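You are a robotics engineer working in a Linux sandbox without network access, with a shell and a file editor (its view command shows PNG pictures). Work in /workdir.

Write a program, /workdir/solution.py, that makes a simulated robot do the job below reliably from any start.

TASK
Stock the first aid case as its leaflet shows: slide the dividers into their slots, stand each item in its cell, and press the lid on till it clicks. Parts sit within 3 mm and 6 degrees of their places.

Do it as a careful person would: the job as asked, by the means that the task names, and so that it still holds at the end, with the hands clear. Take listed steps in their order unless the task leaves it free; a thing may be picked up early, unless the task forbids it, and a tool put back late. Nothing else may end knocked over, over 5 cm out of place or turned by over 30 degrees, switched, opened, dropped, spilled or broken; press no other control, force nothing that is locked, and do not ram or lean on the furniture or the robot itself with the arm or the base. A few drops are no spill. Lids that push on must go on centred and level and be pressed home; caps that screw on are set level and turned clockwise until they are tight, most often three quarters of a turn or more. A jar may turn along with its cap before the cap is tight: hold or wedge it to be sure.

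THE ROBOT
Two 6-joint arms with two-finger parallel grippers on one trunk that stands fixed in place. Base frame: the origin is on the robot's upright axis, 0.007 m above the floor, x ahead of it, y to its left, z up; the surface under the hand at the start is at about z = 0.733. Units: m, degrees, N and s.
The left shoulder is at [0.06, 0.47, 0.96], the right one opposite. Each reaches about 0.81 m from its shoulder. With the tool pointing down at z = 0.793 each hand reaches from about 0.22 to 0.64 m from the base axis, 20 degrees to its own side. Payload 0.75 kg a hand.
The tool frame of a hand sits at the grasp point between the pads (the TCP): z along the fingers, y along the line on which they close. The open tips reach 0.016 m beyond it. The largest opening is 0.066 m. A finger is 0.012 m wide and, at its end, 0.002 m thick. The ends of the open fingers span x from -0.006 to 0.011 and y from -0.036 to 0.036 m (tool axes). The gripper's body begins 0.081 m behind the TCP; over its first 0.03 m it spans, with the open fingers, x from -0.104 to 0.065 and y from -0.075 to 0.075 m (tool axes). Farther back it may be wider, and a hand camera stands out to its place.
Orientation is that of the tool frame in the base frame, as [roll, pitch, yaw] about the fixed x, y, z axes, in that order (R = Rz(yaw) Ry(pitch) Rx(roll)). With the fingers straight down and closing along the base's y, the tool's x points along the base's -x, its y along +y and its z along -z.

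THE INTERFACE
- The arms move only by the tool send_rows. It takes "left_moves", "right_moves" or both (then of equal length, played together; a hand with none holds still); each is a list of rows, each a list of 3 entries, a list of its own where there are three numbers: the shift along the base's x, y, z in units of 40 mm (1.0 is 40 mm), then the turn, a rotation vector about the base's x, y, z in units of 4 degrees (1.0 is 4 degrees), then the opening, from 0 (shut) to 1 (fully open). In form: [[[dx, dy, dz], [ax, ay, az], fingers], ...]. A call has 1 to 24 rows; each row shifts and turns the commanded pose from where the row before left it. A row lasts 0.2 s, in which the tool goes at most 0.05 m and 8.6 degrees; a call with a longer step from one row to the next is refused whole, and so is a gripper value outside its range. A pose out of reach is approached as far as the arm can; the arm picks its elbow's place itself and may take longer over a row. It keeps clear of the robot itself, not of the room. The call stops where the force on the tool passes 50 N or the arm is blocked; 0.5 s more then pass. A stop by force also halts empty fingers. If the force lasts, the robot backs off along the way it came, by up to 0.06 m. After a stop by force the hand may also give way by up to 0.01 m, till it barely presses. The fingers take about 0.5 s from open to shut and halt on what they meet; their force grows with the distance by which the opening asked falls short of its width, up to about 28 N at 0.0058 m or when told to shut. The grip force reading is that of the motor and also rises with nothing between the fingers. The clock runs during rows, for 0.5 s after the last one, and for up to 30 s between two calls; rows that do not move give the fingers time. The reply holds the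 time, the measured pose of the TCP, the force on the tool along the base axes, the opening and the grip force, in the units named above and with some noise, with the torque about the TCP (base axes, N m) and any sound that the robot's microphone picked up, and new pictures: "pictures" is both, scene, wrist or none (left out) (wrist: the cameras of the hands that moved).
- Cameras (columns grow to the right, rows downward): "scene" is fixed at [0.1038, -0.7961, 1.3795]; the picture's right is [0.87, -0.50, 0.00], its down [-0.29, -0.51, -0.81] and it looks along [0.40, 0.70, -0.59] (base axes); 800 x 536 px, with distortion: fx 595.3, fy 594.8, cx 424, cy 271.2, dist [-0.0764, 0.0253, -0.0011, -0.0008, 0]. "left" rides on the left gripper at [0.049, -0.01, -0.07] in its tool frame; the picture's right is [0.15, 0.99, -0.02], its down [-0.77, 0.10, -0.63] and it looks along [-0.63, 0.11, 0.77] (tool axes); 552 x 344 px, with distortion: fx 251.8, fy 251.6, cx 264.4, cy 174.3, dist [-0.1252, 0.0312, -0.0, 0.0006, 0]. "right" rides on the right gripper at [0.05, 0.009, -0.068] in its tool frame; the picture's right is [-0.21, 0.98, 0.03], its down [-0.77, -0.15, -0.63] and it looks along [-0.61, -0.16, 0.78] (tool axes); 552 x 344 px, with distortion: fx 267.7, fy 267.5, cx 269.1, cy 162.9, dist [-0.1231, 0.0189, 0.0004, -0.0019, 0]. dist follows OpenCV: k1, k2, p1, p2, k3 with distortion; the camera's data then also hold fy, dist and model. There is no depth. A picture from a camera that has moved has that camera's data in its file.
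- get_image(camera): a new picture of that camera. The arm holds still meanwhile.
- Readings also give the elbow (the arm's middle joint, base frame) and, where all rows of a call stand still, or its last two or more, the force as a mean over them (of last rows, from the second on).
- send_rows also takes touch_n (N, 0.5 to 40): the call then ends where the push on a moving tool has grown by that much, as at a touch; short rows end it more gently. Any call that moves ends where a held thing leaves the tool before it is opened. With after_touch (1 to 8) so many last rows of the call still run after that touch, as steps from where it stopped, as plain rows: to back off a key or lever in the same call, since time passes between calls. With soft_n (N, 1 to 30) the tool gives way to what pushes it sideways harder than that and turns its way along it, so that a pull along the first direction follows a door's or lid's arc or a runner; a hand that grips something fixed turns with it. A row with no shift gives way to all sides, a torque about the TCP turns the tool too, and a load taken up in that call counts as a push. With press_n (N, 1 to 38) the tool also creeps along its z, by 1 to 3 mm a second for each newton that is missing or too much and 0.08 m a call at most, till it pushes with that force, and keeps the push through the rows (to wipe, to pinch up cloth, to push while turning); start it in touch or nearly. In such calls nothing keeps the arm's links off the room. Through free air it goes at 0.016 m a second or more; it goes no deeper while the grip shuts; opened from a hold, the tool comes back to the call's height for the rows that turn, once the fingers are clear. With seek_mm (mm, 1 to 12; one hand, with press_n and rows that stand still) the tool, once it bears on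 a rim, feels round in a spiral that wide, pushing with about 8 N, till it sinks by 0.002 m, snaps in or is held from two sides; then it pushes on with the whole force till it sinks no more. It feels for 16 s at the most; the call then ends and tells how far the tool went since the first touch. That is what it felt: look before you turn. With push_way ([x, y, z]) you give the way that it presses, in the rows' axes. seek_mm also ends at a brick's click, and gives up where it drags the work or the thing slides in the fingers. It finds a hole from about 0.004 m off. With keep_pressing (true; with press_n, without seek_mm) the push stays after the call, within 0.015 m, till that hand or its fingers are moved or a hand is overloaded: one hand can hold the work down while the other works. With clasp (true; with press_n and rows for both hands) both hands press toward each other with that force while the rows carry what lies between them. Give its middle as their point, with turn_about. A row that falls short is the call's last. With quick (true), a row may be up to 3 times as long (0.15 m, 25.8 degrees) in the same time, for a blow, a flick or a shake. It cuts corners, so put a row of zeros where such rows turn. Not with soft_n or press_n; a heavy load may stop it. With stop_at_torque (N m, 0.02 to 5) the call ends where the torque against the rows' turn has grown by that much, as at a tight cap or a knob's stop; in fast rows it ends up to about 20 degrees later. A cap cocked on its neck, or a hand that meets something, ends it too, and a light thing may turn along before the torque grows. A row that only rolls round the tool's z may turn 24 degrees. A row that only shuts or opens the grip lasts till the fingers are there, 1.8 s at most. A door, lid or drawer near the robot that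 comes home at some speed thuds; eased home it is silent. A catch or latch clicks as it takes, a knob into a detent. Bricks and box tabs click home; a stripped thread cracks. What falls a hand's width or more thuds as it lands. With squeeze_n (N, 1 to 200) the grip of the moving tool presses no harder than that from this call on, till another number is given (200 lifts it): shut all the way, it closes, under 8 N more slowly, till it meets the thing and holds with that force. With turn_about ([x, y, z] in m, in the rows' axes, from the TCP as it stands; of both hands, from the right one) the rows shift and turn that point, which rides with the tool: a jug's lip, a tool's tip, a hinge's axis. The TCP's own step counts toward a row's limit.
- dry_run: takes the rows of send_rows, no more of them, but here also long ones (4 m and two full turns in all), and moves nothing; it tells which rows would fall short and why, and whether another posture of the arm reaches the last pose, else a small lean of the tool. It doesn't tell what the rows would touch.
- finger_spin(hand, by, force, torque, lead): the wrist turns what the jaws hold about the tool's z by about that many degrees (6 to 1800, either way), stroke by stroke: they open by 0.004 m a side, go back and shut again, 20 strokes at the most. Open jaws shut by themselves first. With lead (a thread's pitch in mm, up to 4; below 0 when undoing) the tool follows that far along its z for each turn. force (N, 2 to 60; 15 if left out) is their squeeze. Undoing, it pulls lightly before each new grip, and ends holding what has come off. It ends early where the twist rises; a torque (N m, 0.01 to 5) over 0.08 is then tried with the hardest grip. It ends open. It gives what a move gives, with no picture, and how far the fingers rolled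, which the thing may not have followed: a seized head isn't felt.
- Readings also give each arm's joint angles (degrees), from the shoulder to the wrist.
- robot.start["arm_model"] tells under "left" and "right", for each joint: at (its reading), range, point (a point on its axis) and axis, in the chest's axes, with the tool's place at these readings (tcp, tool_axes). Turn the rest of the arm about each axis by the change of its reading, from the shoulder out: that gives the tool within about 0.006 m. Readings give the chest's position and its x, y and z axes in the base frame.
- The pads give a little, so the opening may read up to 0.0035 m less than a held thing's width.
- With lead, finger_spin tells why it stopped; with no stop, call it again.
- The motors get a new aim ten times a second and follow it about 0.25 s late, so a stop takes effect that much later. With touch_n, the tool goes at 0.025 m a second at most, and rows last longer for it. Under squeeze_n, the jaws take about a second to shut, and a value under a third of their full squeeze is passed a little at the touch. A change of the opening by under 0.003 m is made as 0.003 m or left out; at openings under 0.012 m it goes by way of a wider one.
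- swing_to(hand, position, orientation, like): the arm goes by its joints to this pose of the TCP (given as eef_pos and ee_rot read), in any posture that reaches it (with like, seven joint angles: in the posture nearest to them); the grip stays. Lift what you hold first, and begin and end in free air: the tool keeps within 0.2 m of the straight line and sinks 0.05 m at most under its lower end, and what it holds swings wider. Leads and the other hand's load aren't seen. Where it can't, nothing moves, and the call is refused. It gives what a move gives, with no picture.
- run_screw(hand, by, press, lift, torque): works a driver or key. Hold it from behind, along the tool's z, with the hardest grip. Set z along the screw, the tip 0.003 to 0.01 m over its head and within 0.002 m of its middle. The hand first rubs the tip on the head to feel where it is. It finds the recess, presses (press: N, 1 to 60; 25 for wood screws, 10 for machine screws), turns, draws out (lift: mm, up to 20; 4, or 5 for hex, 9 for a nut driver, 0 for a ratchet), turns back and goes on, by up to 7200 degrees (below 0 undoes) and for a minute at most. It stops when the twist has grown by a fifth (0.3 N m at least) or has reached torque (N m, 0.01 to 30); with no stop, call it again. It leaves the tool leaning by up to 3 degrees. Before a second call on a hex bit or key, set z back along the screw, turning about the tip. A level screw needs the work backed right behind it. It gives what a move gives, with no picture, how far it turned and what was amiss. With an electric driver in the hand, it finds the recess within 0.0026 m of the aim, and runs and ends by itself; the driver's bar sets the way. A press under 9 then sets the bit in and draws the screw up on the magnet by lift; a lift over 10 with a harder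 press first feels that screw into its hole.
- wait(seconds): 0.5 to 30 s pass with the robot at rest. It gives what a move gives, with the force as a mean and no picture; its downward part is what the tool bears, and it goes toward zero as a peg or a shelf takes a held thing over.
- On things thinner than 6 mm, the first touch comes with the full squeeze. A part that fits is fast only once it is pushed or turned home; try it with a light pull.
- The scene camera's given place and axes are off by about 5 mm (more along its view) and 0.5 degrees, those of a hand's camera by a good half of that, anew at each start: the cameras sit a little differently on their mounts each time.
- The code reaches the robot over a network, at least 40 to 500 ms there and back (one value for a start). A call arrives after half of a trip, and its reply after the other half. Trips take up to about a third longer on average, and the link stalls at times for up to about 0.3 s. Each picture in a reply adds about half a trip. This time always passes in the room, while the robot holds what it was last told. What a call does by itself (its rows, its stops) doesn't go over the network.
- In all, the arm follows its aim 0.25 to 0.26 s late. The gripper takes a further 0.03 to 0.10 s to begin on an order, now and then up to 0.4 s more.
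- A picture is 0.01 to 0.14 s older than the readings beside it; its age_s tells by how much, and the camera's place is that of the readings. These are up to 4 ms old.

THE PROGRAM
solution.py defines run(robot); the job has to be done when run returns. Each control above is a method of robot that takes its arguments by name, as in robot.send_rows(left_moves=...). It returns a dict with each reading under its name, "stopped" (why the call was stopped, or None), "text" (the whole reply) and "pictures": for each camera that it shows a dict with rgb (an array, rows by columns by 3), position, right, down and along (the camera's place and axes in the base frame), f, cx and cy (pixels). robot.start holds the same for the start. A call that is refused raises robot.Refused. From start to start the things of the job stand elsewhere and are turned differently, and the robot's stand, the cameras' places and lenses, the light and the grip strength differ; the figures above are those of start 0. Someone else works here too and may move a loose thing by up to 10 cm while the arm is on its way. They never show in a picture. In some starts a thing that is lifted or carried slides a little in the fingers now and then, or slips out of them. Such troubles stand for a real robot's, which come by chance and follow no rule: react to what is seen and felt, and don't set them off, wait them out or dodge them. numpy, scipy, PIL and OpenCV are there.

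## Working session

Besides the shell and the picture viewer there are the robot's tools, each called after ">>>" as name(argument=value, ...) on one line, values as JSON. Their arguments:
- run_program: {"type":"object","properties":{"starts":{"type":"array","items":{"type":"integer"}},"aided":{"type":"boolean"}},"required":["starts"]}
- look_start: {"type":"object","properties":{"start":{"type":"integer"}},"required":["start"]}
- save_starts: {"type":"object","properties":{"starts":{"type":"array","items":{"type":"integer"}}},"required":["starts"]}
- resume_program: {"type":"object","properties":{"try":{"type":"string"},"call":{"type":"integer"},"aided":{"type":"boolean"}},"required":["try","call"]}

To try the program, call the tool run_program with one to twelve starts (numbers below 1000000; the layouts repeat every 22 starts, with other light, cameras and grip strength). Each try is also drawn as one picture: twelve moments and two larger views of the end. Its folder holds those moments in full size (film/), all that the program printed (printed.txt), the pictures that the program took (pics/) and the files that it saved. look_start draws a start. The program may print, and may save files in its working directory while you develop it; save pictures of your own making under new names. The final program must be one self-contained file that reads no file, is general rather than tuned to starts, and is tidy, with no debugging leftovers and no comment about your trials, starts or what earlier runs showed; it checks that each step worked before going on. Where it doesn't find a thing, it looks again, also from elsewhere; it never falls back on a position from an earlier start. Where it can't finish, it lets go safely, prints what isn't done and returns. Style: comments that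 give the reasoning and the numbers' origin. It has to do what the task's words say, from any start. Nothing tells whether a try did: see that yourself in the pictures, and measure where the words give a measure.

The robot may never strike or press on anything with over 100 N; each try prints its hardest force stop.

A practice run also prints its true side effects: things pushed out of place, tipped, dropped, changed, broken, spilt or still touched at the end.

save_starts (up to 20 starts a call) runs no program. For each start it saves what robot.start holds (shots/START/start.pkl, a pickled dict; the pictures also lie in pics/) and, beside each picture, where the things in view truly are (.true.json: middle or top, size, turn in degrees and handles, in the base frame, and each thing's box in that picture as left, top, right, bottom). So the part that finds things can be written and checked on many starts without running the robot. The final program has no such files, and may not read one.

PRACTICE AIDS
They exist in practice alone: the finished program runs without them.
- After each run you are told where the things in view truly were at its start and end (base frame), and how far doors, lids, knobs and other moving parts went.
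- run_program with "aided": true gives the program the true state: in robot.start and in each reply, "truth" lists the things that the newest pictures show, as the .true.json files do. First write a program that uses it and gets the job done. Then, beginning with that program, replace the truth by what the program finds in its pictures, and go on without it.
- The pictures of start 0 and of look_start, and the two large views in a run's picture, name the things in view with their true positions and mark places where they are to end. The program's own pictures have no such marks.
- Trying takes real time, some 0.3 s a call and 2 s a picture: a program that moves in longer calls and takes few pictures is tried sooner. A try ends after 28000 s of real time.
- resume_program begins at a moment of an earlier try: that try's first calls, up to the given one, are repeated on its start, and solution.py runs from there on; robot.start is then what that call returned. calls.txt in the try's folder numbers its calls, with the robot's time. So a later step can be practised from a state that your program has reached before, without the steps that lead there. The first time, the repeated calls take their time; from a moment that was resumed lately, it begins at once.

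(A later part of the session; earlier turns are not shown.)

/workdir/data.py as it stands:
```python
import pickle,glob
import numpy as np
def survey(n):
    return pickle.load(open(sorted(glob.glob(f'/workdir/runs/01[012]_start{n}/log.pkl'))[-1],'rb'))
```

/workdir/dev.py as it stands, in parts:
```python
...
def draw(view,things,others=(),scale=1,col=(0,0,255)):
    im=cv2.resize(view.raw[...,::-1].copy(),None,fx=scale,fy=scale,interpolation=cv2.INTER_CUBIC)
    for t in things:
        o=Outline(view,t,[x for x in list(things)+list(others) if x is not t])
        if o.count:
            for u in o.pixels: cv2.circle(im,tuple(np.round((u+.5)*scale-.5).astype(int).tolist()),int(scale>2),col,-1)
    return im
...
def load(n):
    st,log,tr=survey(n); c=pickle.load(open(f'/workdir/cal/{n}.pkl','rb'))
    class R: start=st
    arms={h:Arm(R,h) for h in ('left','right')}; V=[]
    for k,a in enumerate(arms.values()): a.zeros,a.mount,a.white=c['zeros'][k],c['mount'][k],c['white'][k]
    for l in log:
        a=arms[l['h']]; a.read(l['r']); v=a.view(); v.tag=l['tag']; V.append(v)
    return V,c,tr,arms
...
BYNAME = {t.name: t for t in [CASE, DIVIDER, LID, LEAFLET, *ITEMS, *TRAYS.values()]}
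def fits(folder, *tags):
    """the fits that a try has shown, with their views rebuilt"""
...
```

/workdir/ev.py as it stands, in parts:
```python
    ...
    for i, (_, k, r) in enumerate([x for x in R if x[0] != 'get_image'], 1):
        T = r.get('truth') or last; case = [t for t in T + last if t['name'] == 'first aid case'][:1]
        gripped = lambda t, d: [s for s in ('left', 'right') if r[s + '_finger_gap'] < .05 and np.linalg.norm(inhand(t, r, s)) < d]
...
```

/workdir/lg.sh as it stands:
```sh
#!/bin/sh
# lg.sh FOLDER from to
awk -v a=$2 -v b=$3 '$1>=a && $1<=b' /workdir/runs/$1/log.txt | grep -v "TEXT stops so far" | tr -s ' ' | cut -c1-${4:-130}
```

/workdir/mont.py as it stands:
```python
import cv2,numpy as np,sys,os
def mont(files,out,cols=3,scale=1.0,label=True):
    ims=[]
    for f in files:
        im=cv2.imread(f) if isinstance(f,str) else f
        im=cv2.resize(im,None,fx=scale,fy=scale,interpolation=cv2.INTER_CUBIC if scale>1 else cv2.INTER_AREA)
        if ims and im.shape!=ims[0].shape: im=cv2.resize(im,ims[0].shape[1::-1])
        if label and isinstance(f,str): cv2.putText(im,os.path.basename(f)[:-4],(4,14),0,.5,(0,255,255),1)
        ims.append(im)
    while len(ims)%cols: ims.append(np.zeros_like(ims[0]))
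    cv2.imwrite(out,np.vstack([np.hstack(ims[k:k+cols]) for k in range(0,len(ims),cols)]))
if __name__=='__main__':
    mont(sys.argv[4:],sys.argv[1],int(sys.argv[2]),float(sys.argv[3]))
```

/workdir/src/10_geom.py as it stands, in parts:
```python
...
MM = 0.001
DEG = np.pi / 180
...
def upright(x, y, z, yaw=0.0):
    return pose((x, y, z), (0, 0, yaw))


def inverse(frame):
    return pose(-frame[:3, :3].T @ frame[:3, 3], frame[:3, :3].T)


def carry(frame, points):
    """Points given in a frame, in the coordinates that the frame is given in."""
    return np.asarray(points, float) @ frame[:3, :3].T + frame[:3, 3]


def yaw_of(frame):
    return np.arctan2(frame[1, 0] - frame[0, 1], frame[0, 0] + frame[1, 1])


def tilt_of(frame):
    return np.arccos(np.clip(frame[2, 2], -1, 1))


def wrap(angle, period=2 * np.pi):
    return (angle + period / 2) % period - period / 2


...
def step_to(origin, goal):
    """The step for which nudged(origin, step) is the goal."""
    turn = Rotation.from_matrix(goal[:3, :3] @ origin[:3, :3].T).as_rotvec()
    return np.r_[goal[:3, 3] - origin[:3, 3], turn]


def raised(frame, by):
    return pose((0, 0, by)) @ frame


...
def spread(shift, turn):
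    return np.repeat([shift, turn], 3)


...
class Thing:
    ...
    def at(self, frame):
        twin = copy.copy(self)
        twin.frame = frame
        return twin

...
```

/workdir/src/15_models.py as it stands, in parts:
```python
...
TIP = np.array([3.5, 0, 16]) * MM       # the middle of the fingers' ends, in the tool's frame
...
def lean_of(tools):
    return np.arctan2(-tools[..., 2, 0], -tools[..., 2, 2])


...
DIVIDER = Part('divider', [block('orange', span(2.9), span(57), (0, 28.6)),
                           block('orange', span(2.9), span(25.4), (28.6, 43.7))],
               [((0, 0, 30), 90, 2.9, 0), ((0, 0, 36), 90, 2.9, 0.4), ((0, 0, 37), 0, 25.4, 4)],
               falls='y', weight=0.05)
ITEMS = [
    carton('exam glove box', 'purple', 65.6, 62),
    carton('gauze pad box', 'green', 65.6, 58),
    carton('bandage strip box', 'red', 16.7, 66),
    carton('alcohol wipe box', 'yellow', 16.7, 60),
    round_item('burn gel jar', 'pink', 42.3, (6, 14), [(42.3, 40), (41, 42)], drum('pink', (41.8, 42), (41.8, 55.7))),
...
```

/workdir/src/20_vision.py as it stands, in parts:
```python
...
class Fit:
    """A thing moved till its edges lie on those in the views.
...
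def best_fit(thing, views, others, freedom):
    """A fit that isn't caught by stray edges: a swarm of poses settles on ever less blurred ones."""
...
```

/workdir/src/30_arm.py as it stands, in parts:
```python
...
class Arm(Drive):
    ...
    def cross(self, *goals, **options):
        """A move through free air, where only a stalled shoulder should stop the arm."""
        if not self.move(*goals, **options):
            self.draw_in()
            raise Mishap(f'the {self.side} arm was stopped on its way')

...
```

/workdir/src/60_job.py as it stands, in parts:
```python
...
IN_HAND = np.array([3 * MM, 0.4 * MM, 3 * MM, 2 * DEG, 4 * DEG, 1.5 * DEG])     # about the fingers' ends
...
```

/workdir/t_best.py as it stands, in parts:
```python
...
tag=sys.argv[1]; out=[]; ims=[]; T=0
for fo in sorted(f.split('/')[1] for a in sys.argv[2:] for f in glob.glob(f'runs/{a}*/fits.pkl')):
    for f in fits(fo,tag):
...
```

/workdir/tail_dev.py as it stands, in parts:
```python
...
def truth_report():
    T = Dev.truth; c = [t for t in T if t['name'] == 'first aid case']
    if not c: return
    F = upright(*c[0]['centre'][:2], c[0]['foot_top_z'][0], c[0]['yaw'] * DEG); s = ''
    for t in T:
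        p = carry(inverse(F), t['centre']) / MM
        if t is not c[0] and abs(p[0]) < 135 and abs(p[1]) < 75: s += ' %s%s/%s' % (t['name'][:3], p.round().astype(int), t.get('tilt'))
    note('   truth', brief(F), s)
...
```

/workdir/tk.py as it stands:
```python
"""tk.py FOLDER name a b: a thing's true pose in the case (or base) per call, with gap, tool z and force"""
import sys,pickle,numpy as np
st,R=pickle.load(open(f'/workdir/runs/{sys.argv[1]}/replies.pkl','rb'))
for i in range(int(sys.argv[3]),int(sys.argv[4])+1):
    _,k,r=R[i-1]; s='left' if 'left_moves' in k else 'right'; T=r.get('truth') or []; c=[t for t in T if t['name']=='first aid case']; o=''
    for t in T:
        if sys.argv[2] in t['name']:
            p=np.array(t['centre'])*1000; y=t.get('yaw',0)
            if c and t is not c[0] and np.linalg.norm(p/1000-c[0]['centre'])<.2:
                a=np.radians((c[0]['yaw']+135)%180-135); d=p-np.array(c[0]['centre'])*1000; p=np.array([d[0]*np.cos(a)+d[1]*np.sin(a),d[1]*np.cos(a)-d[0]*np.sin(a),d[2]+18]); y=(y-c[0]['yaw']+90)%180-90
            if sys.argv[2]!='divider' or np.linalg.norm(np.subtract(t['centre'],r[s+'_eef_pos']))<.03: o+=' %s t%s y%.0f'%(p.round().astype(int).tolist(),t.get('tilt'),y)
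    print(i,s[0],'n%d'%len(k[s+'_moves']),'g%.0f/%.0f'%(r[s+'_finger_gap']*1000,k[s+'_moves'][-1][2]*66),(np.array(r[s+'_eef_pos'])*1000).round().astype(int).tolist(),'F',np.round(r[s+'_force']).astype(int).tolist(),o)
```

```bash
cd /workdir && python3 tk.py 033_start76 "strip" 536 556 | grep "\] t"; ./lg.sh 033_start76 536 556 140 | grep "truth" | cut -d' ' -f1,8-; echo; python3 tk.py 033_start76 "alcohol" 342 372 | grep "\] t";  ./lg.sh 033_start76 342 372 140 | grep -v "surprise\|fit case\|fit after" | sed 's/truth.*mine/mine/'
```

```text
536 l n12 g44/0 [290, 66, 899] F [0, -1, 3]  [-55, 37, 130] t0 y0
537 l n12 g44/0 [318, -10, 886] F [0, -3, 4]  [-16, -36, 119] t9 y0
538 l n3 g44/0 [318, -10, 881] F [1, -2, 4]  [-16, -36, 114] t10 y0
539 l n5 g44/0 [318, -10, 858] F [1, -2, 4]  [-16, -36, 91] t11 y0
540 l n5 g44/0 [318, -11, 846] F [-5, 13, 9]  [-15, -36, 80] t12 y0
541 l n6 g44/0 [309, -18, 828] F [-6, 8, 10]  [-22, -44, 75] t32 y-4
542 l n8 g43/0 [318, -10, 896] F [1, -2, -7]  [-15, -35, 141] t32 y-3
543 l n9 g43/0 [278, 68, 897] F [0, -3, 3]  [-60, 40, 144] t32 y-3
544 l n10 g43/0 [316, -9, 884] F [0, -2, 4]  [-25, -36, 124] t11 y0
545 l n3 g43/0 [316, -9, 881] F [4, -14, -4]  [-25, -36, 121] t11 y0
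546 l n5 g43/0 [316, -8, 858] F [0, -1, 4]  [-25, -35, 99] t11 y0
547 l n5 g43/0 [317, -9, 842] F [-1, 0, 7]  [-24, -36, 83] t12 y0
548 l n5 g44/0 [320, -12, 831] F [1, -2, 13]  [-19, -39, 83] t8 y0
549 l n8 g43/0 [316, -8, 895] F [2, 0, -6]  [-24, -36, 147] t6 y1
550 l n9 g43/0 [315, 69, 896] F [-1, -2, 4]  [-30, 42, 148] t7 y1
551 l n15 g43/0 [327, -7, 894] F [1, -1, 5]  [-24, -35, 140] t29 y0
552 l n3 g43/0 [329, -8, 892] F [-8, 14, -1]  [-22, -36, 139] t28 y0
553 l n5 g43/0 [329, -8, 869] F [1, -3, 4]  [-23, -36, 116] t28 y0
554 l n5 g43/0 [328, -8, 851] F [1, -3, 4]  [-23, -36, 97] t28 y0
555 l n5 g43/0 [338, -9, 841] F [6, -5, 11]  [-15, -36, 89] t50 y-3
556 l n8 g43/0 [328, -9, 907] F [0, -1, -6]  [-24, -37, 155] t51 y-3
537 120. ] tilt 9 yaw 0 mine [-12.9 -35.3 119. ] tilt 1.4 yaw 0.1
544 125. ] tilt 11 yaw 0 mine [-12.5 -35.2 118.4] tilt 0.6 yaw 0.4
551 141. ] tilt 29 yaw 0 mine [-13.5 -34.3 117.4] tilt 0.4 yaw 0.3

342 gap 43.3 5.1
344 fit held (423.6 94.1 833.4 y-3.8 t3.4) s0.59 c0.97 n230
344 in hand [-4.9 -0. 0.6 -0.3 3.4 -0.1]
345 fit held (467.4 54.6 819.5 y-3.6 t0.4) s0.59 c0.91 n230
345 in hand [ 0.3 0.6 -0.7 0.6 0.4 0.3]
345 fit near (352.8 27.1 734.1 y-3.8 t0.1) s0.73 c0.86 n144
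345 mine [112.6 34.8 115.5] tilt 0.5 yaw 0.2
347 feel [-0.7 1.9 -1.4 0.4 0.1 0.2]
348 feel [ 0.3 0.9 -0.2 0.2 -0.2 0.2]
349 feel [ 5.4 -0.1 14.4 -0.6 -1. 0.4]
351 fit held (385.1 54.5 833.8 y-4.2 t4.7) s0.63 c0.97 n233
351 in hand [-3.5 0.3 3. 0.5 4.9 -0.2]
352 fit held (467.1 55.1 820.2 y-3.7 t0.3) s0.63 c0.94 n232
352 in hand [-0.1 0.3 0.1 0.4 -0. 0.2]
352 fit near (352.4 27.1 733.7 y-3.9 t0.2) s0.73 c0.83 n131
352 mine [112.4 35.3 116.7] tilt 0.4 yaw 0.2
354 feel [-0. -0.9 0.7 0. -0. 0.1]
355 feel [-1.3 0.4 -0.6 0.1 0.1 0.2]
356 feel [-0.2 -0.3 -1. 0.2 0.1 0.2]
356 fit held (470.8 53.2 749.8 y-4.1 t4.8) s0.84 c0.98 n101
356 in hand [ 4.1 -0.8 -3.6 -0.7 -5. -0.3]
356 fit near (352.3 27.5 734.1 y-3.9 t0.3) s0.69 c0.93 n181
356 mine [113.9 33.9 46.1] tilt 5.0 yaw -0.2
356 SHIFTED
358 fit held (391.2 52.0 827.8 y-4.6 t4.0) s0.72 c0.99 n230
358 in hand [ 4. -0.4 -3.8 -0.4 -4.2 -0.6]
359 fit held (468.6 53.0 820.2 y-4.2 t0.3) s0.69 c0.99 n230
359 in hand [ 0.4 0.1 -0. 0.1 -0.2 0. ]
359 fit near (352.8 26.8 734.3 y-3.9 t0.3) s0.79 c0.82 n132
359 mine [113.4 33.6 116.4] tilt 0.3 yaw -0.3
361 feel [-0.3 -0.3 -0.7 0.1 0.1 0. ]
362 feel [-0.2 -0.2 0.1 -0. 0. 0. ]
363 feel [ 0.3 -0.6 0.6 -0. -0. 0.1]
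363 fit held (468.6 53.3 755.6 y-3.2 t1.5) s0.87 c0.99 n106
363 in hand [ 0.8 -0.3 0.2 -0.2 -1.6 0.5]
363 fit near (352.1 27.7 734.4 y-3.9 t0.3) s0.67 c0.95 n180
363 mine [113.5 33.6 51.8] tilt 1.7 yaw 0.7
364 feel [-0. -2.1 0.9 -0.3 -0.4 0.1]
365 settle [-1. -1.8 1. -0.2 -0.1 -0.3]
366 settle [-0.7 0. 0.9 0.1 -0. -0.1]
366 weight 0.15
369 SEAT alcohol wipe box [-3. -0.1 -0.3 -0.1 0.1 -0.5] s0.86 c0.97
369 mine [109.5 35. 35.7] tilt 0.1 yaw -0.5
370 SEAT alcohol wipe box [-2.8 -0.2 -0.5 -0.3 -0. -0.4] s0.84 c0.98
370 mine [109.7 34.9 35.5] tilt 0.3 yaw -0.4
371 SEAT alcohol wipe box [-2.6 -0.2 -0.5 -0.3 -0.3 -0.1] s0.87 c0.98
371 mine [109.9 34.9 35.5] tilt 0.4 yaw -0.1
371 UNSEATED alcohol wipe box
371 CHECKPOINT 7 cpu 81
371 take alcohol wipe box left (465.2 55.5 739.5 y175.9 t0.4) cost 1.6 tip [ 0. 0. 48.] axis [-17.4 0. -98.5]
```

```bash
cd /workdir && cat dev.py | head -60; cat > t_hand.py <<'EOF'
"""true error of the held part in the case's frame: as gripped (prior) against as fitted"""
from dev import *
import glob, sys
rows = []
for fo in sorted(sum((glob.glob(f'runs/{a}*/fits.pkl') for a in sys.argv[1:]), [])):
    fs = pickle.load(open(fo, 'rb')); prior = None; k = 0
    for a, b in zip(fs, fs[1:]):
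        if a['tag'] == 'before': prior = None; k = 0
        if a['tag'] == 'held' and prior is None: prior = inverse(a['views'][0]['tool']) @ a['guess']
        if a['tag'] == 'held' and b['tag'] == 'near' and a['name'] != 'lid':
            k += 1
            T = a['truth']; c = [t for t in T if t['name'] == 'first aid case']; ts = [t for t in T if a['name'] in t['name']]
            if not c or not ts: continue
            part = next(p for p in [DIVIDER, *ITEMS] if p.name == a['name'])
            F = upright(*c[0]['centre'][:2], c[0]['foot_top_z'][0], c[0]['yaw'] * DEG)
            if abs(wrap(yaw_of(F) - yaw_of(b['frame']))) > 2: F = F @ upright(0, 0, 0, np.pi)
            tool = a['views'][0]['tool']; out = []
            t = min(ts, key=lambda t: np.linalg.norm(np.subtract(t['centre'], part.at(a['frame']).middle)))
            for fr in (tool @ prior, a['frame']):
                rel = inverse(b['frame']) @ fr
                out += [*((part.at(rel).middle - carry(inverse(F), t['centre'])) / MM), tilt_of(rel) / DEG]
            rows.append((fo[5:-9], a['call'], a['name'], k, lean_of(tool) / DEG, a['support'], t.get('tilt') or 0, np.array(out)))
pickle.dump(rows, open('/tmp/hand.pkl', 'wb'))
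np.set_printoptions(precision=1, suppress=True, linewidth=200)
for name in sorted({r[2] for r in rows}):
    for k in (1, 2):
        E = np.array([np.r_[r[7][:3], r[7][3] - r[6], r[7][4:7], r[7][7] - r[6]] for r in rows if r[2] == name and r[3] == k])
        if len(E): print(name[:10], k, len(E), 'rms prior', np.sqrt((E[:, :4] ** 2).mean(0)), 'fit', np.sqrt((E[:, 4:] ** 2).mean(0)), 'med', np.median(np.abs(E), 0))
for r in rows:
    if r[3] <= 2 and 'elastic' not in r[2] and (np.abs(r[7][[0, 1, 4, 5]]).max() > 2.2 or np.abs(r[7][[2, 6]]).max() > 3 or max(abs(r[7][[3, 7]] - r[6])) > 3.5): print(r[0], r[1], r[2][:8], r[3], 'L%.0f s%.2f t%d' % r[4:7], r[7])
EOF
python3 t_hand.py 025 030 033 2>&1 | tail -60
```

```text
import glob,time,pickle,sys
for _f in sorted(glob.glob('/workdir/src/*.py')): exec(compile(open(_f).read(),_f,'exec'))
from data import survey
from mont import mont
np.set_printoptions(precision=2,suppress=True,linewidth=200)
def draw(view,things,others=(),scale=1,col=(0,0,255)):
    im=cv2.resize(view.raw[...,::-1].copy(),None,fx=scale,fy=scale,interpolation=cv2.INTER_CUBIC)
    for t in things:
        o=Outline(view,t,[x for x in list(things)+list(others) if x is not t])
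        if o.count:
            for u in o.pixels: cv2.circle(im,tuple(np.round((u+.5)*scale-.5).astype(int).tolist()),int(scale>2),col,-1)
    return im
def camframe(p): return pose(p['position'],Rotation.from_matrix(np.array([p['right'],p['down'],p['along']]).T).as_matrix())
def load(n):
    st,log,tr=survey(n); c=pickle.load(open(f'/workdir/cal/{n}.pkl','rb'))
    class R: start=st
    arms={h:Arm(R,h) for h in ('left','right')}; V=[]
    for k,a in enumerate(arms.values()): a.zeros,a.mount,a.white=c['zeros'][k],c['mount'][k],c['white'][k]
    for l in log:
        a=arms[l['h']]; a.read(l['r']); v=a.view(); v.tag=l['tag']; V.append(v)
    return V,c,tr,arms
def shape_terms(o,thing,variants,h):
    """pixels per unit of each parameter"""
    P=carry(inverse(thing.frame),o.points); A,B=thing.edge_ends[:,0],thing.edge_ends[:,1]
    t=np.clip(((P[:,None]-A)*(B-A)).sum(2)/((B-A)**2).sum(1),0,1); k=np.linalg.norm(A+t[...,None]*(B-A)-P[:,None],axis=2).argmin(1); t=t[np.arange(len(P)),k]
    idx=[];off=0
    for so in thing.solids:
        idx.append(off+np.abs(so.edge_ends[:,:,None]-so.corners).sum(3).argmin(2)); off+=len(so.corners)
    idx=np.concatenate(idx)[k]; out=[]
    for w in variants:
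        d=(w.corners-thing.corners)/h; out.append((((d[idx[:,0]]*(1-t[:,None])+d[idx[:,1]]*t[:,None])@thing.frame[:3,:3].T)*o.terms[:,:3]).sum(1))
    return np.array(out).T
def fit_shape(maker,p,inst,rounds=(4,3,2,2),fixed=(),prior=3.):
    """inst: list of [frame,views,others,freedom]; last fitted frames are returned"""
    keys=[k for k in p if k not in fixed]; p=dict(p); cur=[i[0] for i in inst]; am=[np.zeros(i[3].shape[1]) for i in inst]
    for R in rounds:
        th=maker(**p); var=[maker(**{**p,k:p[k]+.05}) for k in keys]; N=np.eye(len(keys))/prior**2; b=np.zeros(len(keys)); sup=[]; back=[]
        for j,(F,views,others,fr) in enumerate(inst):
            t=th.at(nudged(F,fr@am[j])); os=[o for v in views if (o:=Outline(v,t,others)).count]
            if not os: back.append(None); continue
            off,fo=map(np.concatenate,zip(*(o.search(R) for o in os))); A=np.concatenate([o.terms for o in os])@fr; S=np.concatenate([shape_terms(o,t,var,.05) for o in os])
            off=off+A@am[j]; x=am[j]
            for it in range(4):
                w=fo*4*min(1,40*len(os)/len(fo))/(1+((off-A@x)/(R*.3))**2); Ni=np.linalg.inv(A.T@(A*w[:,None])+np.eye(A.shape[1])); x=Ni@A.T@(w*off)
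            C=S.T@(A*w[:,None]); N+=S.T@(S*w[:,None])-C@Ni@C.T; b+=S.T@(w*off)-C@x; sup.append((fo*np.exp(-((off-A@x)/1.2)**2)).mean()); back.append((x,Ni@C.T))
        d=np.linalg.solve(N,b)
        for j,k in enumerate(back):
            if k: am[j]=k[0]-k[1]@d; cur[j]=nudged(inst[j][0],inst[j][3]@am[j])
        for k,x in zip(keys,d): p[k]=round(float(p[k]+x),2)
    print(len(sup),'support %.2f'%np.mean(sup),p,np.sqrt(np.diag(np.linalg.inv(N))))
    return p,cur
BYNAME = {t.name: t for t in [CASE, DIVIDER, LID, LEAFLET, *ITEMS, *TRAYS.values()]}
def fits(folder, *tags):
    """the fits that a try has shown, with their views rebuilt"""
    import types
    for f in pickle.load(open(f'/workdir/runs/{folder}/fits.pkl', 'rb')):
        if tags and f['tag'] not in tags: continue
        vs = []
        for d in f['views']:
            v = View.__new__(View); v.raw = cv2.imdecode(d['png'], 1); v.arm = types.SimpleNamespace(side=d['side'], white=d['white'], mount=d['mount'])
bandage st 1 15 rms prior [0.6 0.7 1.6 0.5] fit [0.9 0.8 1.6 2. ] med [0.5 0.5 1.5 0.4 0.6 0.7 1.2 0.4]
bandage st 2 15 rms prior [1.4 0.8 3.5 0.5] fit [3.2 0.7 2.1 2.8] med [0.4 0.5 1.4 0.5 0.7 0.6 1.  0.7]
burn gel j 1 15 rms prior [0.6 0.7 1.  0.4] fit [0.6 0.7 1.2 0.9] med [0.4 0.5 1.  0.3 0.3 0.5 0.9 0.7]
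burn gel j 2 15 rms prior [0.6 0.7 0.8 0.4] fit [0.8 0.6 0.8 0.9] med [0.4 0.6 0.6 0.3 0.8 0.5 0.5 0.4]
cotton bal 1 1 rms prior [0.1 0.1 1.2 0.9] fit [0.4 0.1 0.9 0.2] med [0.1 0.1 1.2 0.9 0.4 0.1 0.9 0.2]
cotton bal 2 2 rms prior [0.4 0.4 1.2 0.7] fit [0.5 0.3 0.9 0.6] med [0.4 0.4 1.1 0.7 0.5 0.3 0.9 0.4]
divider 1 123 rms prior [0.5 1.6 1.7 0.7] fit [0.5 1.3 0.9 1.3] med [0.4 1.3 1.4 0.3 0.4 1.  0.5 1.1]
divider 2 7 rms prior [0.3 1.7 2.7 0.9] fit [0.4 1.2 2.  1. ] med [0.2 1.7 1.7 0.3 0.4 1.1 1.8 1. ]
elastic ba 1 14 rms prior [1.3 1.1 1.7 0.6] fit [1.2 1.  2.5 0.4] med [0.8 0.5 1.  0.4 0.9 0.6 2.  0.3]
elastic ba 2 14 rms prior [1.1 1.1 1.6 0.7] fit [0.8 1.  2.5 0.6] med [0.6 0.9 1.5 0.5 0.4 0.9 1.9 0.3]
exam glove 1 15 rms prior [0.8 0.6 1.3 0.5] fit [1.  0.6 2.  0.6] med [0.6 0.3 1.4 0.4 0.7 0.5 1.5 0.4]
exam glove 2 15 rms prior [0.6 0.7 2.5 1.3] fit [0.8 0.7 1.7 0.8] med [0.5 0.4 0.9 0.4 0.6 0.5 1.2 0.6]
eye wash b 1 14 rms prior [0.7 1.  1.5 0.9] fit [0.5 0.9 1.3 0.4] med [0.6 0.8 1.1 0.5 0.2 0.7 1.2 0.3]
eye wash b 2 14 rms prior [0.8 0.8 1.4 0.8] fit [0.6 0.8 1.3 0.7] med [0.7 0.4 1.  0.5 0.5 0.2 1.  0.4]
gauze pad  1 16 rms prior [0.6 0.9 1.  1.2] fit [0.7 0.7 1.5 0.5] med [0.5 0.7 0.8 0.4 0.4 0.5 1.2 0.4]
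gauze pad  2 16 rms prior [0.6 0.6 0.8 1.2] fit [0.8 0.6 1.4 0.5] med [0.4 0.4 0.7 0.4 0.5 0.4 0.9 0.4]
iodine bot 1 15 rms prior [0.8 0.7 0.9 0.8] fit [0.9 0.6 1.1 1. ] med [0.5 0.3 0.6 0.4 0.5 0.3 1.  0.2]
iodine bot 2 15 rms prior [0.7 0.5 0.9 0.8] fit [0.8 0.5 1.  1. ] med [0.4 0.4 0.5 0.5 0.4 0.3 0.9 0.3]
025_start12 55 divider 1 L57 s0.79 t7 [ 0.1  2.1 -0.8  7.3  0.4  2.4  0.4  8.2]
025_start12 207 divider 1 L-37 s0.76 t8 [ 0.3 -1.7 -3.4  8.4 -0.1 -0.9 -1.9  7.8]
025_start12 212 divider 2 L-37 s0.80 t8 [ 0.8 -2.3 -3.9  8.3  0.4 -1.5 -2.6  7.7]
025_start12 255 divider 2 L-37 s0.79 t10 [-0.1 -1.4  5.   8.  -0.4 -1.3 -0.1  9.3]
025_start62 58 divider 1 L-19 s0.75 t6 [-0.5 -2.2  5.6  5.9 -0.3 -1.6  4.4  7.8]
025_start62 132 divider 1 L27 s0.81 t7 [ 0.6  1.9 -1.7  6.4  0.9  3.  -1.8  8.1]
025_start71 114 divider 1 L37 s0.82 t7 [-0.1  2.4 -1.1  7.1  0.2  2.6 -0.7  8.7]
030_start12 115 divider 1 L-49 s0.83 t7 [ 0.2 -3.5 -1.5  4.   0.6 -1.5  0.4  7.4]
030_start12 134 divider 1 L31 s0.83 t6 [-0.4  2.3 -1.6  6.4 -0.2  2.5 -0.2  8.1]
030_start62 113 divider 1 L12 s0.80 t7 [ 0.1  2.  -1.6  7.4  0.4  2.3 -1.5  7.9]
030_start71 384 gauze pa 1 L16 s0.78 t5 [-0.7  1.3  0.6  0.8 -0.1  0.  -0.4  4.3]
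030_start71 388 gauze pa 2 L16 s0.77 t0 [ 0.   0.7  0.4  4.6  1.  -0.6 -0.7  0.4]
030_start72 84 divider 1 L29 s0.79 t9 [-0.1  0.2 -3.1  8.9 -0.1 -0.7 -0.   8.5]
030_start72 102 divider 1 L-35 s0.80 t5 [ 0.8  0.4  4.9 10.3  0.6 -0.1 -1.3  5.3]
033_start73 111 divider 1 L36 s0.86 t6 [-0.8  2.4 -1.8  6.4 -0.6  2.6 -0.6  8.6]
033_start74 109 divider 1 L29 s0.81 t9 [-0.1  2.3 -1.7  8.6  0.   1.2 -0.2  9.9]
033_start74 202 divider 1 L14 s0.81 t8 [ 0.3  2.6 -2.1  8.3  0.4  2.2 -1.3  8.3]
033_start75 132 divider 1 L7 s0.88 t7 [-0.7  2.9 -1.3  7.1 -0.7  2.1 -0.2  8. ]
033_start76 226 exam glo 2 L0 s0.66 t2 [ 0.3  1.1  5.9  0.6 -0.3  0.5  0.2  0.8]
033_start76 429 eye wash 1 L47 s0.59 t1 [1.8 1.2 3.1 3.5 1.1 1.  1.  0.6]
033_start76 537 bandage  1 L54 s0.73 t9 [ 0.5  0.8 -1.3  9.2  2.6  0.9 -1.   1.4]
033_start76 544 bandage  2 L35 s0.67 t11 [ -5.2  -2.1 -12.4  11.5  12.    0.6  -6.6   0.6]
033_start78 55 divider 1 L53 s0.79 t8 [-0.3  2.2 -1.   8.2 -0.1 -0.2  0.2  7.6]
033_start78 73 divider 1 L53 s0.75 t8 [-0.3  2.6 -1.3  7.9 -0.   0.4 -0.1  7.8]
033_start78 92 divider 1 L53 s0.81 t8 [ 0.6  2.6 -1.   8.3  0.9  1.4 -0.1  8.2]
033_start78 111 divider 1 L53 s0.76 t8 [-1.6  3.9 -1.9  8.  -1.4  0.9 -0.5  7.2]
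033_start78 129 divider 1 L34 s0.79 t8 [ 0.4  3.7 -1.6  8.8  0.5  1.   0.1  7.8]
033_start78 147 divider 1 L29 s0.79 t9 [ 0.   3.  -2.7  8.9  0.2  1.1 -0.7  8. ]
033_start78 166 divider 1 L29 s0.75 t9 [ 0.2  2.9 -2.   9.2  0.3  0.4 -0.7  7.2]
033_start79 170 divider 1 L59 s0.83 t8 [-0.5  3.6 -1.5  8.5 -0.3  3.2 -0.6  8.2]
033_start79 246 divider 1 L32 s0.82 t7 [-0.4  1.6 -1.8  7.1 -0.3  2.2 -0.9  8.7]
033_start80 83 divider 1 L42 s0.85 t7 [ 0.4  2.3 -1.5  7.   0.6  1.2  0.   8.1]
033_start80 119 divider 1 L42 s0.85 t7 [-0.3  3.4 -2.4  7.3 -0.2  2.3 -0.5  9. ]
033_start80 156 divider 1 L22 s0.85 t6 [ 0.2  2.7 -1.7  6.7  0.2  1.9 -0.2  7.8]
033_start80 250 exam glo 2 L-2 s0.66 t7 [ 0.5 -0.7 -6.6  2.6 -0.8 -0.2 -2.   5.2]
033_start80 276 exam glo 1 L10 s0.73 t1 [ 1.3 -0.1 -1.8  0.6  2.6 -0.6 -5.   0.7]
033_start80 280 exam glo 2 L11 s0.76 t1 [ 0.4 -0.4 -1.   1.4  2.  -1.1 -4.5  0.7]
033_start80 425 gauze pa 1 L4 s0.73 t1 [ 0.4 -1.1 -1.9  1.1 -0.  -1.3 -3.9  0.1]
033_start80 429 gauze pa 2 L4 s0.73 t1 [ 0.4  0.2 -1.7  1.3 -0.1 -0.2 -3.8  0.6]
```

```bash
cd /workdir && sed -n 60,80p dev.py; cat > t_hand2.py <<'EOF'
"""held items: merit of 'as gripped' against a free fit"""
from dev import *
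import glob, sys
rows = []
for fo in sorted(sum((glob.glob(f'runs/{a}*/fits.pkl') for a in sys.argv[1:]), [])):
    prior = None
    for f in fits(fo[5:-9], 'before', 'held'):
        if f['tag'] == 'before': prior = None; continue
        if f['name'] in ('lid', 'divider', 'elastic bandage'): continue
        view = f['views'][0]
        if prior is None: prior = inverse(view.tool) @ f['guess']; k = 0
        k += 1
        if k > 3: continue
        guess = BYNAME[f['name']].at(view.tool @ prior); axes = view.tool[:3, :3]
        freedom = linalg.block_diag(axes, axes); freedom[:3, 3:] = np.cross(axes.T, guess.place - carry(view.tool, TIP)).T; freedom *= IN_HAND
        a = Fit(guess, [view], f['others'], freedom * [.25, 1, .25, .3, .2, .5], (4, 3, 2)); b = best_fit(guess, [view], f['others'], freedom)
        ts = [t for t in f['truth'] if f['name'] in t['name']]
        rows.append((fo[5:-9], f['call'], f['name'][:8], k, a.merit, b.merit, step_to(np.eye(4), inverse(guess.frame) @ a.thing.frame) / spread(MM, DEG), step_to(np.eye(4), inverse(guess.frame) @ b.thing.frame) / spread(MM, DEG), ts[0].get('tilt') if ts else None))
pickle.dump(rows, open('/tmp/hand2.pkl', 'wb'))
np.set_printoptions(precision=1, suppress=True, linewidth=200)
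print(len(rows), np.percentile([r[5] - r[4] for r in rows], [50, 75, 90, 95, 98]) * 100)
for r in rows:
    if np.abs(r[7][:3]).max() > 3 or np.abs(r[7][3:]).max() > 3 or r[5] - r[4] > .1: print(r[0][1:3] + r[0][9:], *r[1:4], '%.2f +%.2f' % (r[4], r[5] - r[4]), r[7].round().astype(int).tolist(), r[8])
EOF
time python3 t_hand2.py 025 030 033 2>&1 | tail -70
```

```text
            v = View.__new__(View); v.raw = cv2.imdecode(d['png'], 1); v.arm = types.SimpleNamespace(side=d['side'], white=d['white'], mount=d['mount'])
            v.gap, v.focal, v.centre, v.distortion = d['gap'], d['focal'], d['centre'], d['distortion']; v.refresh(d['tool']); vs.append(v)
        yield types.SimpleNamespace(**{**f, 'views': vs, 'thing': BYNAME[f['name']].at(f['frame']), 'others': [BYNAME[n].at(F) for n, F in f['others']], 'folder': folder})
Traceback (most recent call last):
  File "/workdir/t_hand2.py", line 8, in <module>
    if f['tag'] == 'before': prior = None; continue
       ~^^^^^^^
TypeError: 'types.SimpleNamespace' object is not subscriptable
real	0m0.487s
user	0m0.597s
sys	0m0.044s
```

```bash
cd /workdir && sed -i "s/        if f\['tag'\] == 'before'/        f = vars(f)\n        if f['tag'] == 'before'/" t_hand2.py && time python3 t_hand2.py 025 030 033 2>&1 | tail -70
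```

```text
424 [ 1.8  3.9  9.  17.6 24.5]
2562 275 alcohol  1 0.29 +0.32 [-2, -1, -6, -1, 3, 0] None
2562 276 alcohol  2 0.30 +0.33 [-2, -1, -7, -1, 3, 0] None
2562 280 alcohol  3 0.40 +0.43 [-2, -1, -6, -1, 3, 0] None
2562 326 bandage  1 0.45 +0.22 [0, 0, -3, 0, 0, 0] 0
2562 327 bandage  2 0.38 +0.21 [0, 0, -3, 0, 0, 0] 0
2562 331 bandage  3 0.19 +0.33 [0, 0, -3, 0, 0, 0] 0
2571 238 iodine b 3 0.21 +0.18 [-1, 0, -2, 0, 2, 0] 0
2571 273 cold spr 3 0.41 +0.10 [0, 0, 0, 0, -1, 0] None
3012 368 gauze pa 3 0.62 +0.11 [1, 0, 0, -1, 0, 0] 1
3062 251 cotton b 1 0.35 +0.12 [1, 0, -4, 0, -1, 0] None
3062 252 cotton b 2 0.34 +0.14 [0, 0, -4, 0, -1, 0] None
3062 256 cotton b 3 0.34 +0.22 [0, 0, -3, 0, -1, 0] None
3071 238 iodine b 3 0.37 +0.03 [2, -1, 1, -1, -4, 0] 1
3071 256 cotton b 3 0.40 +0.10 [1, 1, 0, 1, 1, 0] None
3071 289 alcohol  1 0.58 +0.07 [-2, 0, 1, 0, 7, 0] None
3071 290 alcohol  2 0.56 +0.08 [-2, 0, 1, 0, 7, 0] None
3071 384 gauze pa 2 0.35 +0.13 [0, -3, -1, -4, 0, 0] 5
3071 388 gauze pa 3 0.48 +0.17 [1, -4, -1, -5, 0, 0] 0
3072 210 exam glo 1 0.43 +0.15 [0, -1, -4, -1, 1, 0] 0
3072 211 exam glo 2 0.44 +0.13 [0, -1, -4, -1, 1, 0] 1
3072 215 exam glo 3 0.32 +0.18 [0, 0, -4, 0, 0, 0] 2
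3072 228 iodine b 1 0.36 +0.12 [2, 0, -3, 0, -2, 0] 2
3072 229 iodine b 2 0.37 +0.15 [2, 0, -3, 0, -2, 0] 0
3072 233 iodine b 3 0.31 +0.19 [2, 0, -2, 0, -2, 0] 0
3373 276 cold spr 3 0.28 +0.20 [0, 0, -2, 0, -1, 0] None
3374 428 bandage  3 0.52 +0.05 [9, 0, -5, 1, -6, 0] 1
3376 226 exam glo 3 0.23 +0.14 [0, 0, -6, 0, 0, 1] 2
3376 307 cold spr 3 0.21 +0.07 [1, 1, -4, 2, -3, 0] None
3376 323 cold spr 1 0.32 +0.21 [1, 0, -4, 0, -1, 0] None
3376 324 cold spr 2 0.25 +0.27 [1, 0, -4, 0, -1, 0] None
3376 328 cold spr 3 0.24 +0.30 [1, 0, -4, 0, -1, 0] None
3376 344 alcohol  1 0.26 +0.25 [-5, 0, 1, 0, 3, 0] None
3376 345 alcohol  2 0.26 +0.21 [-6, 1, 3, 0, 2, 0] None
3376 351 alcohol  3 0.28 +0.24 [-8, 1, 3, 1, 9, 0] None
3376 428 eye wash 1 0.24 +0.27 [2, 0, -2, -1, -3, -1] 2
3376 429 eye wash 2 0.25 +0.21 [2, 0, -2, -1, -1, -1] 1
3376 433 eye wash 3 0.17 +0.35 [0, -1, -3, -2, 1, -1] 2
3376 472 bandage  1 0.49 +-0.00 [1, 1, 0, 0, -6, -1] 90
3376 536 bandage  1 0.50 +0.08 [-3, 0, 1, 0, 10, 0] 0
3376 543 bandage  3 0.12 +0.10 [2, 6, 1, 6, 2, 0] 32
3377 373 gauze pa 3 0.49 +0.10 [0, 0, 0, -1, -1, 0] 1
3379 283 exam glo 3 0.46 +0.16 [3, -1, -1, -1, -2, 0] 2
3379 315 cotton b 1 0.41 +0.11 [1, 0, -2, -1, 1, 0] None
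3379 339 cold spr 3 0.43 +0.11 [-1, 0, 0, 0, 0, 1] None
3380 245 exam glo 1 0.25 +0.20 [2, -1, -2, -1, -1, 0] 2
3380 246 exam glo 2 0.29 +0.19 [2, -1, -2, -1, -2, 0] 1
3380 250 exam glo 3 0.23 +0.15 [1, 2, 5, 4, -2, 0] 7
3380 275 exam glo 1 0.57 +0.08 [1, -1, -3, 0, 1, 0] 1
real	0m29.040s
user	0m29.060s
sys	0m0.124s
```

```bash
cd /workdir && cat > t_hand3.py <<'EOF'
from dev import *
ims = []
for f in fits('033_start76', 'held'):
    if f.call not in (300, 301, 307, 308): continue
    view = f.views[0]
    if f.call == 300: prior = inverse(view.tool) @ f.guess
    guess = BYNAME[f.name].at(view.tool @ prior); axes = view.tool[:3, :3]
    freedom = linalg.block_diag(axes, axes); freedom[:3, 3:] = np.cross(axes.T, guess.place - carry(view.tool, TIP)).T; freedom *= IN_HAND
    out = [best_fit(guess.at(raised(guess.frame, -d * MM)), [view], f.others, freedom) for d in (0, 8, 16, 24, 32)]
    print(f.call, [('%.2f/%.2f' % (b.support, b.merit), (step_to(np.eye(4), inverse(guess.frame) @ b.thing.frame) / spread(MM, DEG)).round().astype(int).tolist()) for b in out])
    ims.append(draw(view, [max(out, key=lambda b: b.merit).thing], f.others))
cv2.imwrite('v/a.png', np.vstack([np.hstack(ims[:2]), np.hstack(ims[2:])]))
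EOF
python3 t_hand3.py 2>&1 | tail
```

```text
300 [('0.37/0.24', [0, -1, -1, -1, 0, 0]), ('0.44/0.31', [4, 0, -9, 0, -3, 0]), ('0.47/0.29', [2, 0, -14, 1, 0, 0]), ('0.73/0.47', [1, -2, -31, -2, 1, 0]), ('0.81/0.55', [1, -1, -30, -1, -1, 0])]
301 [('0.41/0.25', [0, 0, -1, 1, 0, 0]), ('0.47/0.32', [3, 0, -8, 1, -3, 0]), ('0.43/0.31', [1, 0, -14, 0, 0, 0]), ('0.69/0.46', [1, -1, -31, -2, 1, 0]), ('0.80/0.58', [1, -1, -30, 0, -1, 0])]
307 [('0.45/0.28', [1, 1, -4, 2, -3, 0]), ('0.43/0.31', [2, 1, -8, 2, -1, 0]), ('0.49/0.29', [7, 2, -16, 4, -4, 1]), ('0.75/0.50', [-2, 0, -30, 0, 3, 0]), ('0.81/0.54', [-2, 0, -29, 0, 1, 0])]
308 [('0.41/0.26', [1, 1, -4, 2, -2, 0]), ('0.40/0.29', [2, 1, -8, 2, -1, 0]), ('0.45/0.33', [1, 1, -15, 0, 2, 0]), ('0.66/0.48', [3, 2, -33, 1, 1, 0]), ('0.63/0.52', [3, 2, -32, 2, -1, 0])]
```

```bash
cd /workdir && ./lg.sh 033_start80 243 285 140 | grep -v "surprise\|fit case\|fit after\|fit held\|fit near" | sed 's/truth exam glove box/T/; s/truth [a-z].*mine/mine/'; python3 tk.py 033_start80 glove 246 251;  grep "SEAT exam" runs/033_start80/log.txt | tr -s ' '; ./lg.sh 033_start79 13 27 | grep -v "surprise\|fit case";  ./lg.sh 033_start79 40 72 | grep "leaflet\|panel"
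```

```text
245 in hand [ 2.3 -1.1 -1.6 -1.5 -1.5 -0.1]
246 in hand [ 0.1 -0.1 -0.1 -0.2 -0.2 -0.1]
246 T [-85.5 35.7 117. ] tilt 1 yaw 0 mine [-86. 35.8 115.4] tilt 0.5 yaw -0.2
248 feel [ 1.5 -1.1 0.3 -0.3 -0.2 -0.1]
249 feel [ 1.2 -0.1 -0.1 -0.1 -0.1 -0.1]
250 feel [ 0.9 -2.9 5. -0.6 -0.4 -0.2]
250 in hand [-0.3 2.4 6.5 4.6 0.2 -0.1]
250 T [-88.9 33.4 65. ] tilt 7 yaw 0 mine [-89.6 33.1 63. ] tilt 5.2 yaw -0.3
250 SHIFTED
252 in hand [ 1.9 2.2 6. 4. -2. -1.1]
253 in hand [ 0. 1.3 -0. 1.9 -0.1 1.2]
253 T [-85.5 35.7 120. ] tilt 3 yaw 1 mine [-88.2 35.2 116.9] tilt 2.2 yaw 1.1
255 feel [ 0.4 -0.8 -0. -0.1 -0.2 0. ]
256 feel [ 0.1 -0.4 0.4 -0.1 -0.1 0. ]
257 feel [ 0.6 -0.9 0.4 -0.2 -0.1 -0. ]
257 in hand [-0.2 0.5 -0.1 0.4 0.6 0.1]
257 T [-86.1 34.4 55. ] tilt 2 yaw 0 mine [-88.2 34.4 52.4] tilt 0.8 yaw -0.1
258 feel [ 0.1 -1.5 1.7 -0.2 -0.4 -0.2]
259 settle [ 0.1 -1.3 1.7 -0.2 -0.1 -0.1]
260 settle [ 1. -0.5 2.6 -0.4 -0.2 -0.3]
261 settle [ 0.5 -0.7 1.9 -0.2 -0.2 0. ]
261 weight 0.36
264 SEAT exam glove box [ 2.4 -0.6 -0.2 -1.1 0.2 0.2] s0.74 c0.79
264 T [-85.4 35.9 37. ] tilt 0 yaw 0 mine [-85.1 34.5 36.8] tilt 1.1 yaw 0.2
265 SEAT exam glove box [ 2.6 -0.3 0. -0.7 -0.2 0.4] s0.84 c0.75
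265 T [-85.4 35.9 37. ] tilt 0 yaw 0 mine [-84.9 34.8 37. ] tilt 0.8 yaw 0.4
266 SEAT exam glove box [ 2.4 0.1 -0.4 -0.1 -0. 0.3] s0.84 c0.75
266 T [-85.4 35.9 37. ] tilt 0 yaw 0 mine [-85.1 35.2 36.6] tilt 0.1 yaw 0.3
266 UNSEATED exam glove box
266 CHECKPOINT 11 cpu 68
266 take exam glove box right (325.8 22.8 747.5 y70.1 t0.1) cost 1.0 tip [ 0. 0. 50.] axis [ 17.4 0. -98.5]
268 fit before (325.9 21.0 746.5 y-110.2 t0.1) s0.86 c0.81 n100
268 shift [ 0.1 -1.7 -1.1 0.1 0. -0.3]
270 fit before (325.9 21.0 746.3 y-110.4 t0.3) s0.82 c0.74 n141
270 shift [ 0.1 -0. -0.1 -0.3 -0.1 -0.2]
271 feel [ 0.3 0.3 0.9 -0. 0. 0.1]
273 gap 41.6 3.5
275 in hand [ 0.8 -0.5 -3. -0. 0.8 0.1]
276 in hand [ 0. 0.4 -0.2 0.6 0.1 -0.1]
276 T [-90.5 35.2 121. ] tilt 1 yaw 0 mine [-87.9 34.6 116. ] tilt 0.7 yaw -0.0
278 feel [ 1.4 -0.6 0.7 0.2 -0. -0.2]
279 feel [ 1.2 -0.8 0.8 0.1 -0.1 -0. ]
280 feel [ 0.4 0.3 1. 0.2 -0.2 0.1]
280 in hand [ 0.2 -0.5 -0.3 -0.5 0. -0.3]
280 T [-88.6 35.9 57. ] tilt 1 yaw 0 mine [-86.6 34.8 52.5] tilt 0.7 yaw -0.0
281 feel [-0.2 0.1 1.1 0. -0.3 0. ]
281 weight 0.23
284 SEAT exam glove box [-0.9 1. -1.2 -0.2 -0.2 1.5] s0.77 c0.72
284 T [-89.9 36.5 37. ] tilt 0 yaw 1 mine [-88.4 36.1 35.8] tilt 0.3 yaw 1.5
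284 CHECKPOINT 10 cpu 69
284 take iodine bottle left (457.9 470.4 744.1 y0.9 t0.0) cost 0.4 tip [ 0. 0. 37.] axis [ 0. 0. -100.]
246 l n7 g43/0 [321, 22, 877] F [-3, 6, 2]  [85, -36, 116] t1 y0
247 l n3 g43/0 [322, 21, 874] F [2, -3, 3]  [87, -33, 113] t2 y0
248 l n5 g43/0 [323, 20, 853] F [1, -2, 4]  [88, -33, 92] t2 y0
249 l n5 g43/0 [322, 21, 833] F [1, 0, 3]  [87, -33, 73] t2 y0
250 l n5 g43/0 [322, 18, 818] F [1, 0, 8]  [89, -33, 64] t7 y0
251 l n8 g43/0 [321, 21, 888] F [1, -4, -6]  [86, -35, 135] t7 y0
264 SEAT exam glove box [ 2.4 -0.6 -0.2 -1.1 0.2 0.2] s0.74 c0.79
265 SEAT exam glove box [ 2.6 -0.3 0. -0.7 -0.2 0.4] s0.84 c0.75
266 SEAT exam glove box [ 2.4 0.1 -0.4 -0.1 -0. 0.3] s0.84 c0.75
284 SEAT exam glove box [-0.9 1. -1.2 -0.2 -0.2 1.5] s0.77 c0.72
454 SEAT exam glove box [-1.4 1.3 0. 0. 0.1 1.3] s0.80 c0.52
 16 fit leaflet (607.4 219.4 740.2 y-69.3 t0.0) s0.34 c0.93 n923
 17 fit leaflet (448.9 160.5 738.5 y-68.1 t0.0) s0.30 c0.93 n915
 18 fit leaflet (449.0 160.7 738.3 y-68.1 t0.0) s0.29 c0.93 n991
 19 fit panel (452.4 163.5 734.2 y-68.0 t0.2) s0.32 c0.91 n193
 19 leaflet misfit 1.099 1.0
 20 fit panel (450.2 158.6 738.2 y-68.0 t0.0) s0.22 c0.94 n184
 20 leaflet misfit 1.035 1.0
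 21 fit panel (449.9 158.9 739.1 y-67.7 t0.3) s0.10 c0.94 n147
 21 leaflet misfit 1.009 0.9989757
 22 fit panel (450.3 163.0 736.7 y-68.1 t0.1) s0.24 c0.96 n162
 22 leaflet misfit 0.898 1.0
 24 fit panel (446.3 161.3 741.2 y-67.6 t0.5) s0.13 c0.88 n162
 24 leaflet misfit 1.006 1.0
 25 fit panel (444.7 162.4 743.2 y-68.1 t0.5) s0.18 c0.90 n171
 25 leaflet misfit 0.933 0.99283856
 26 fit panel (447.0 162.9 735.4 y-68.1 t0.2) s0.20 c0.90 n169
 26 leaflet misfit 1.124 0.9958675
 27 fit panel (446.6 160.3 741.0 y-67.5 t0.3) s0.13 c0.88 n162
 27 leaflet misfit 1.031 1.0
 27 MISHAP the leaflet cannot be read
 42 fit leaflet (607.3 220.1 739.7 y-69.5 t0.0) s0.35 c0.93 n982
 43 fit leaflet (608.0 220.4 738.8 y-69.7 t0.0) s0.36 c0.93 n1118
 44 fit leaflet (607.9 220.4 738.6 y-69.9 t0.0) s0.38 c0.93 n1247
 45 fit panel (609.8 223.1 739.9 y-70.2 t0.3) s0.33 c0.92 n220
 45 leaflet misfit 0.205 1.0
 46 fit panel (605.5 217.3 739.5 y-70.0 t0.7) s0.37 c0.90 n214
 46 leaflet misfit 0.370 1.0
 47 fit panel (607.1 221.4 740.0 y-69.9 t0.1) s0.27 c0.94 n191
 47 leaflet misfit 0.462 1.0
 48 fit panel (608.8 222.1 738.9 y-70.1 t0.4) s0.29 c0.92 n204
 48 leaflet misfit 0.392 1.0
 50 fit panel (607.5 223.9 740.0 y-70.4 t0.1) s0.39 c0.81 n172
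 50 leaflet misfit 0.545 1.0
 51 fit panel (611.8 221.8 737.9 y-70.3 t0.6) s0.33 c0.80 n186
 51 leaflet misfit 0.375 1.0
 52 fit panel (609.7 221.7 739.9 y-70.1 t0.4) s0.34 c0.77 n179
 52 leaflet misfit 0.362 1.0
 53 fit panel (607.3 224.5 740.4 y-70.4 t0.5) s0.32 c0.80 n162
 53 leaflet misfit 0.456 1.0
 53 MISHAP the leaflet cannot be read
 68 fit leaflet (607.4 220.6 739.2 y-69.9 t0.0) s0.34 c0.93 n972
 69 fit leaflet (632.3 234.3 741.7 y-80.8 t0.0) s0.87 c0.93 n1049
 70 fit panel (631.8 234.6 743.2 y-81.1 t0.1) s0.93 c0.92 n204
 70 leaflet misfit 0.103 1.0
 71 fit panel (631.4 235.1 742.6 y-81.1 t0.1) s0.90 c0.91 n173
 71 leaflet misfit 0.236 1.0
```

```bash
cd /workdir && ls runs/033_start79/d01[6-8]* runs/033_start79/d069* && python3 mont.py v/a.png 2 0.6 runs/033_start79/d016*leaflet* runs/033_start79/d069*leaflet*
```

```text
runs/033_start79/d016_013_leaflet.jpg
runs/033_start79/d016_014_leaflet.jpg
runs/033_start79/d017_015_leaflet.jpg
runs/033_start79/d017_016_leaflet.jpg
runs/033_start79/d018_017_leaflet.jpg
runs/033_start79/d018_018_leaflet.jpg
runs/033_start79/d069_067_leaflet.jpg
runs/033_start79/d069_068_leaflet.jpg
```

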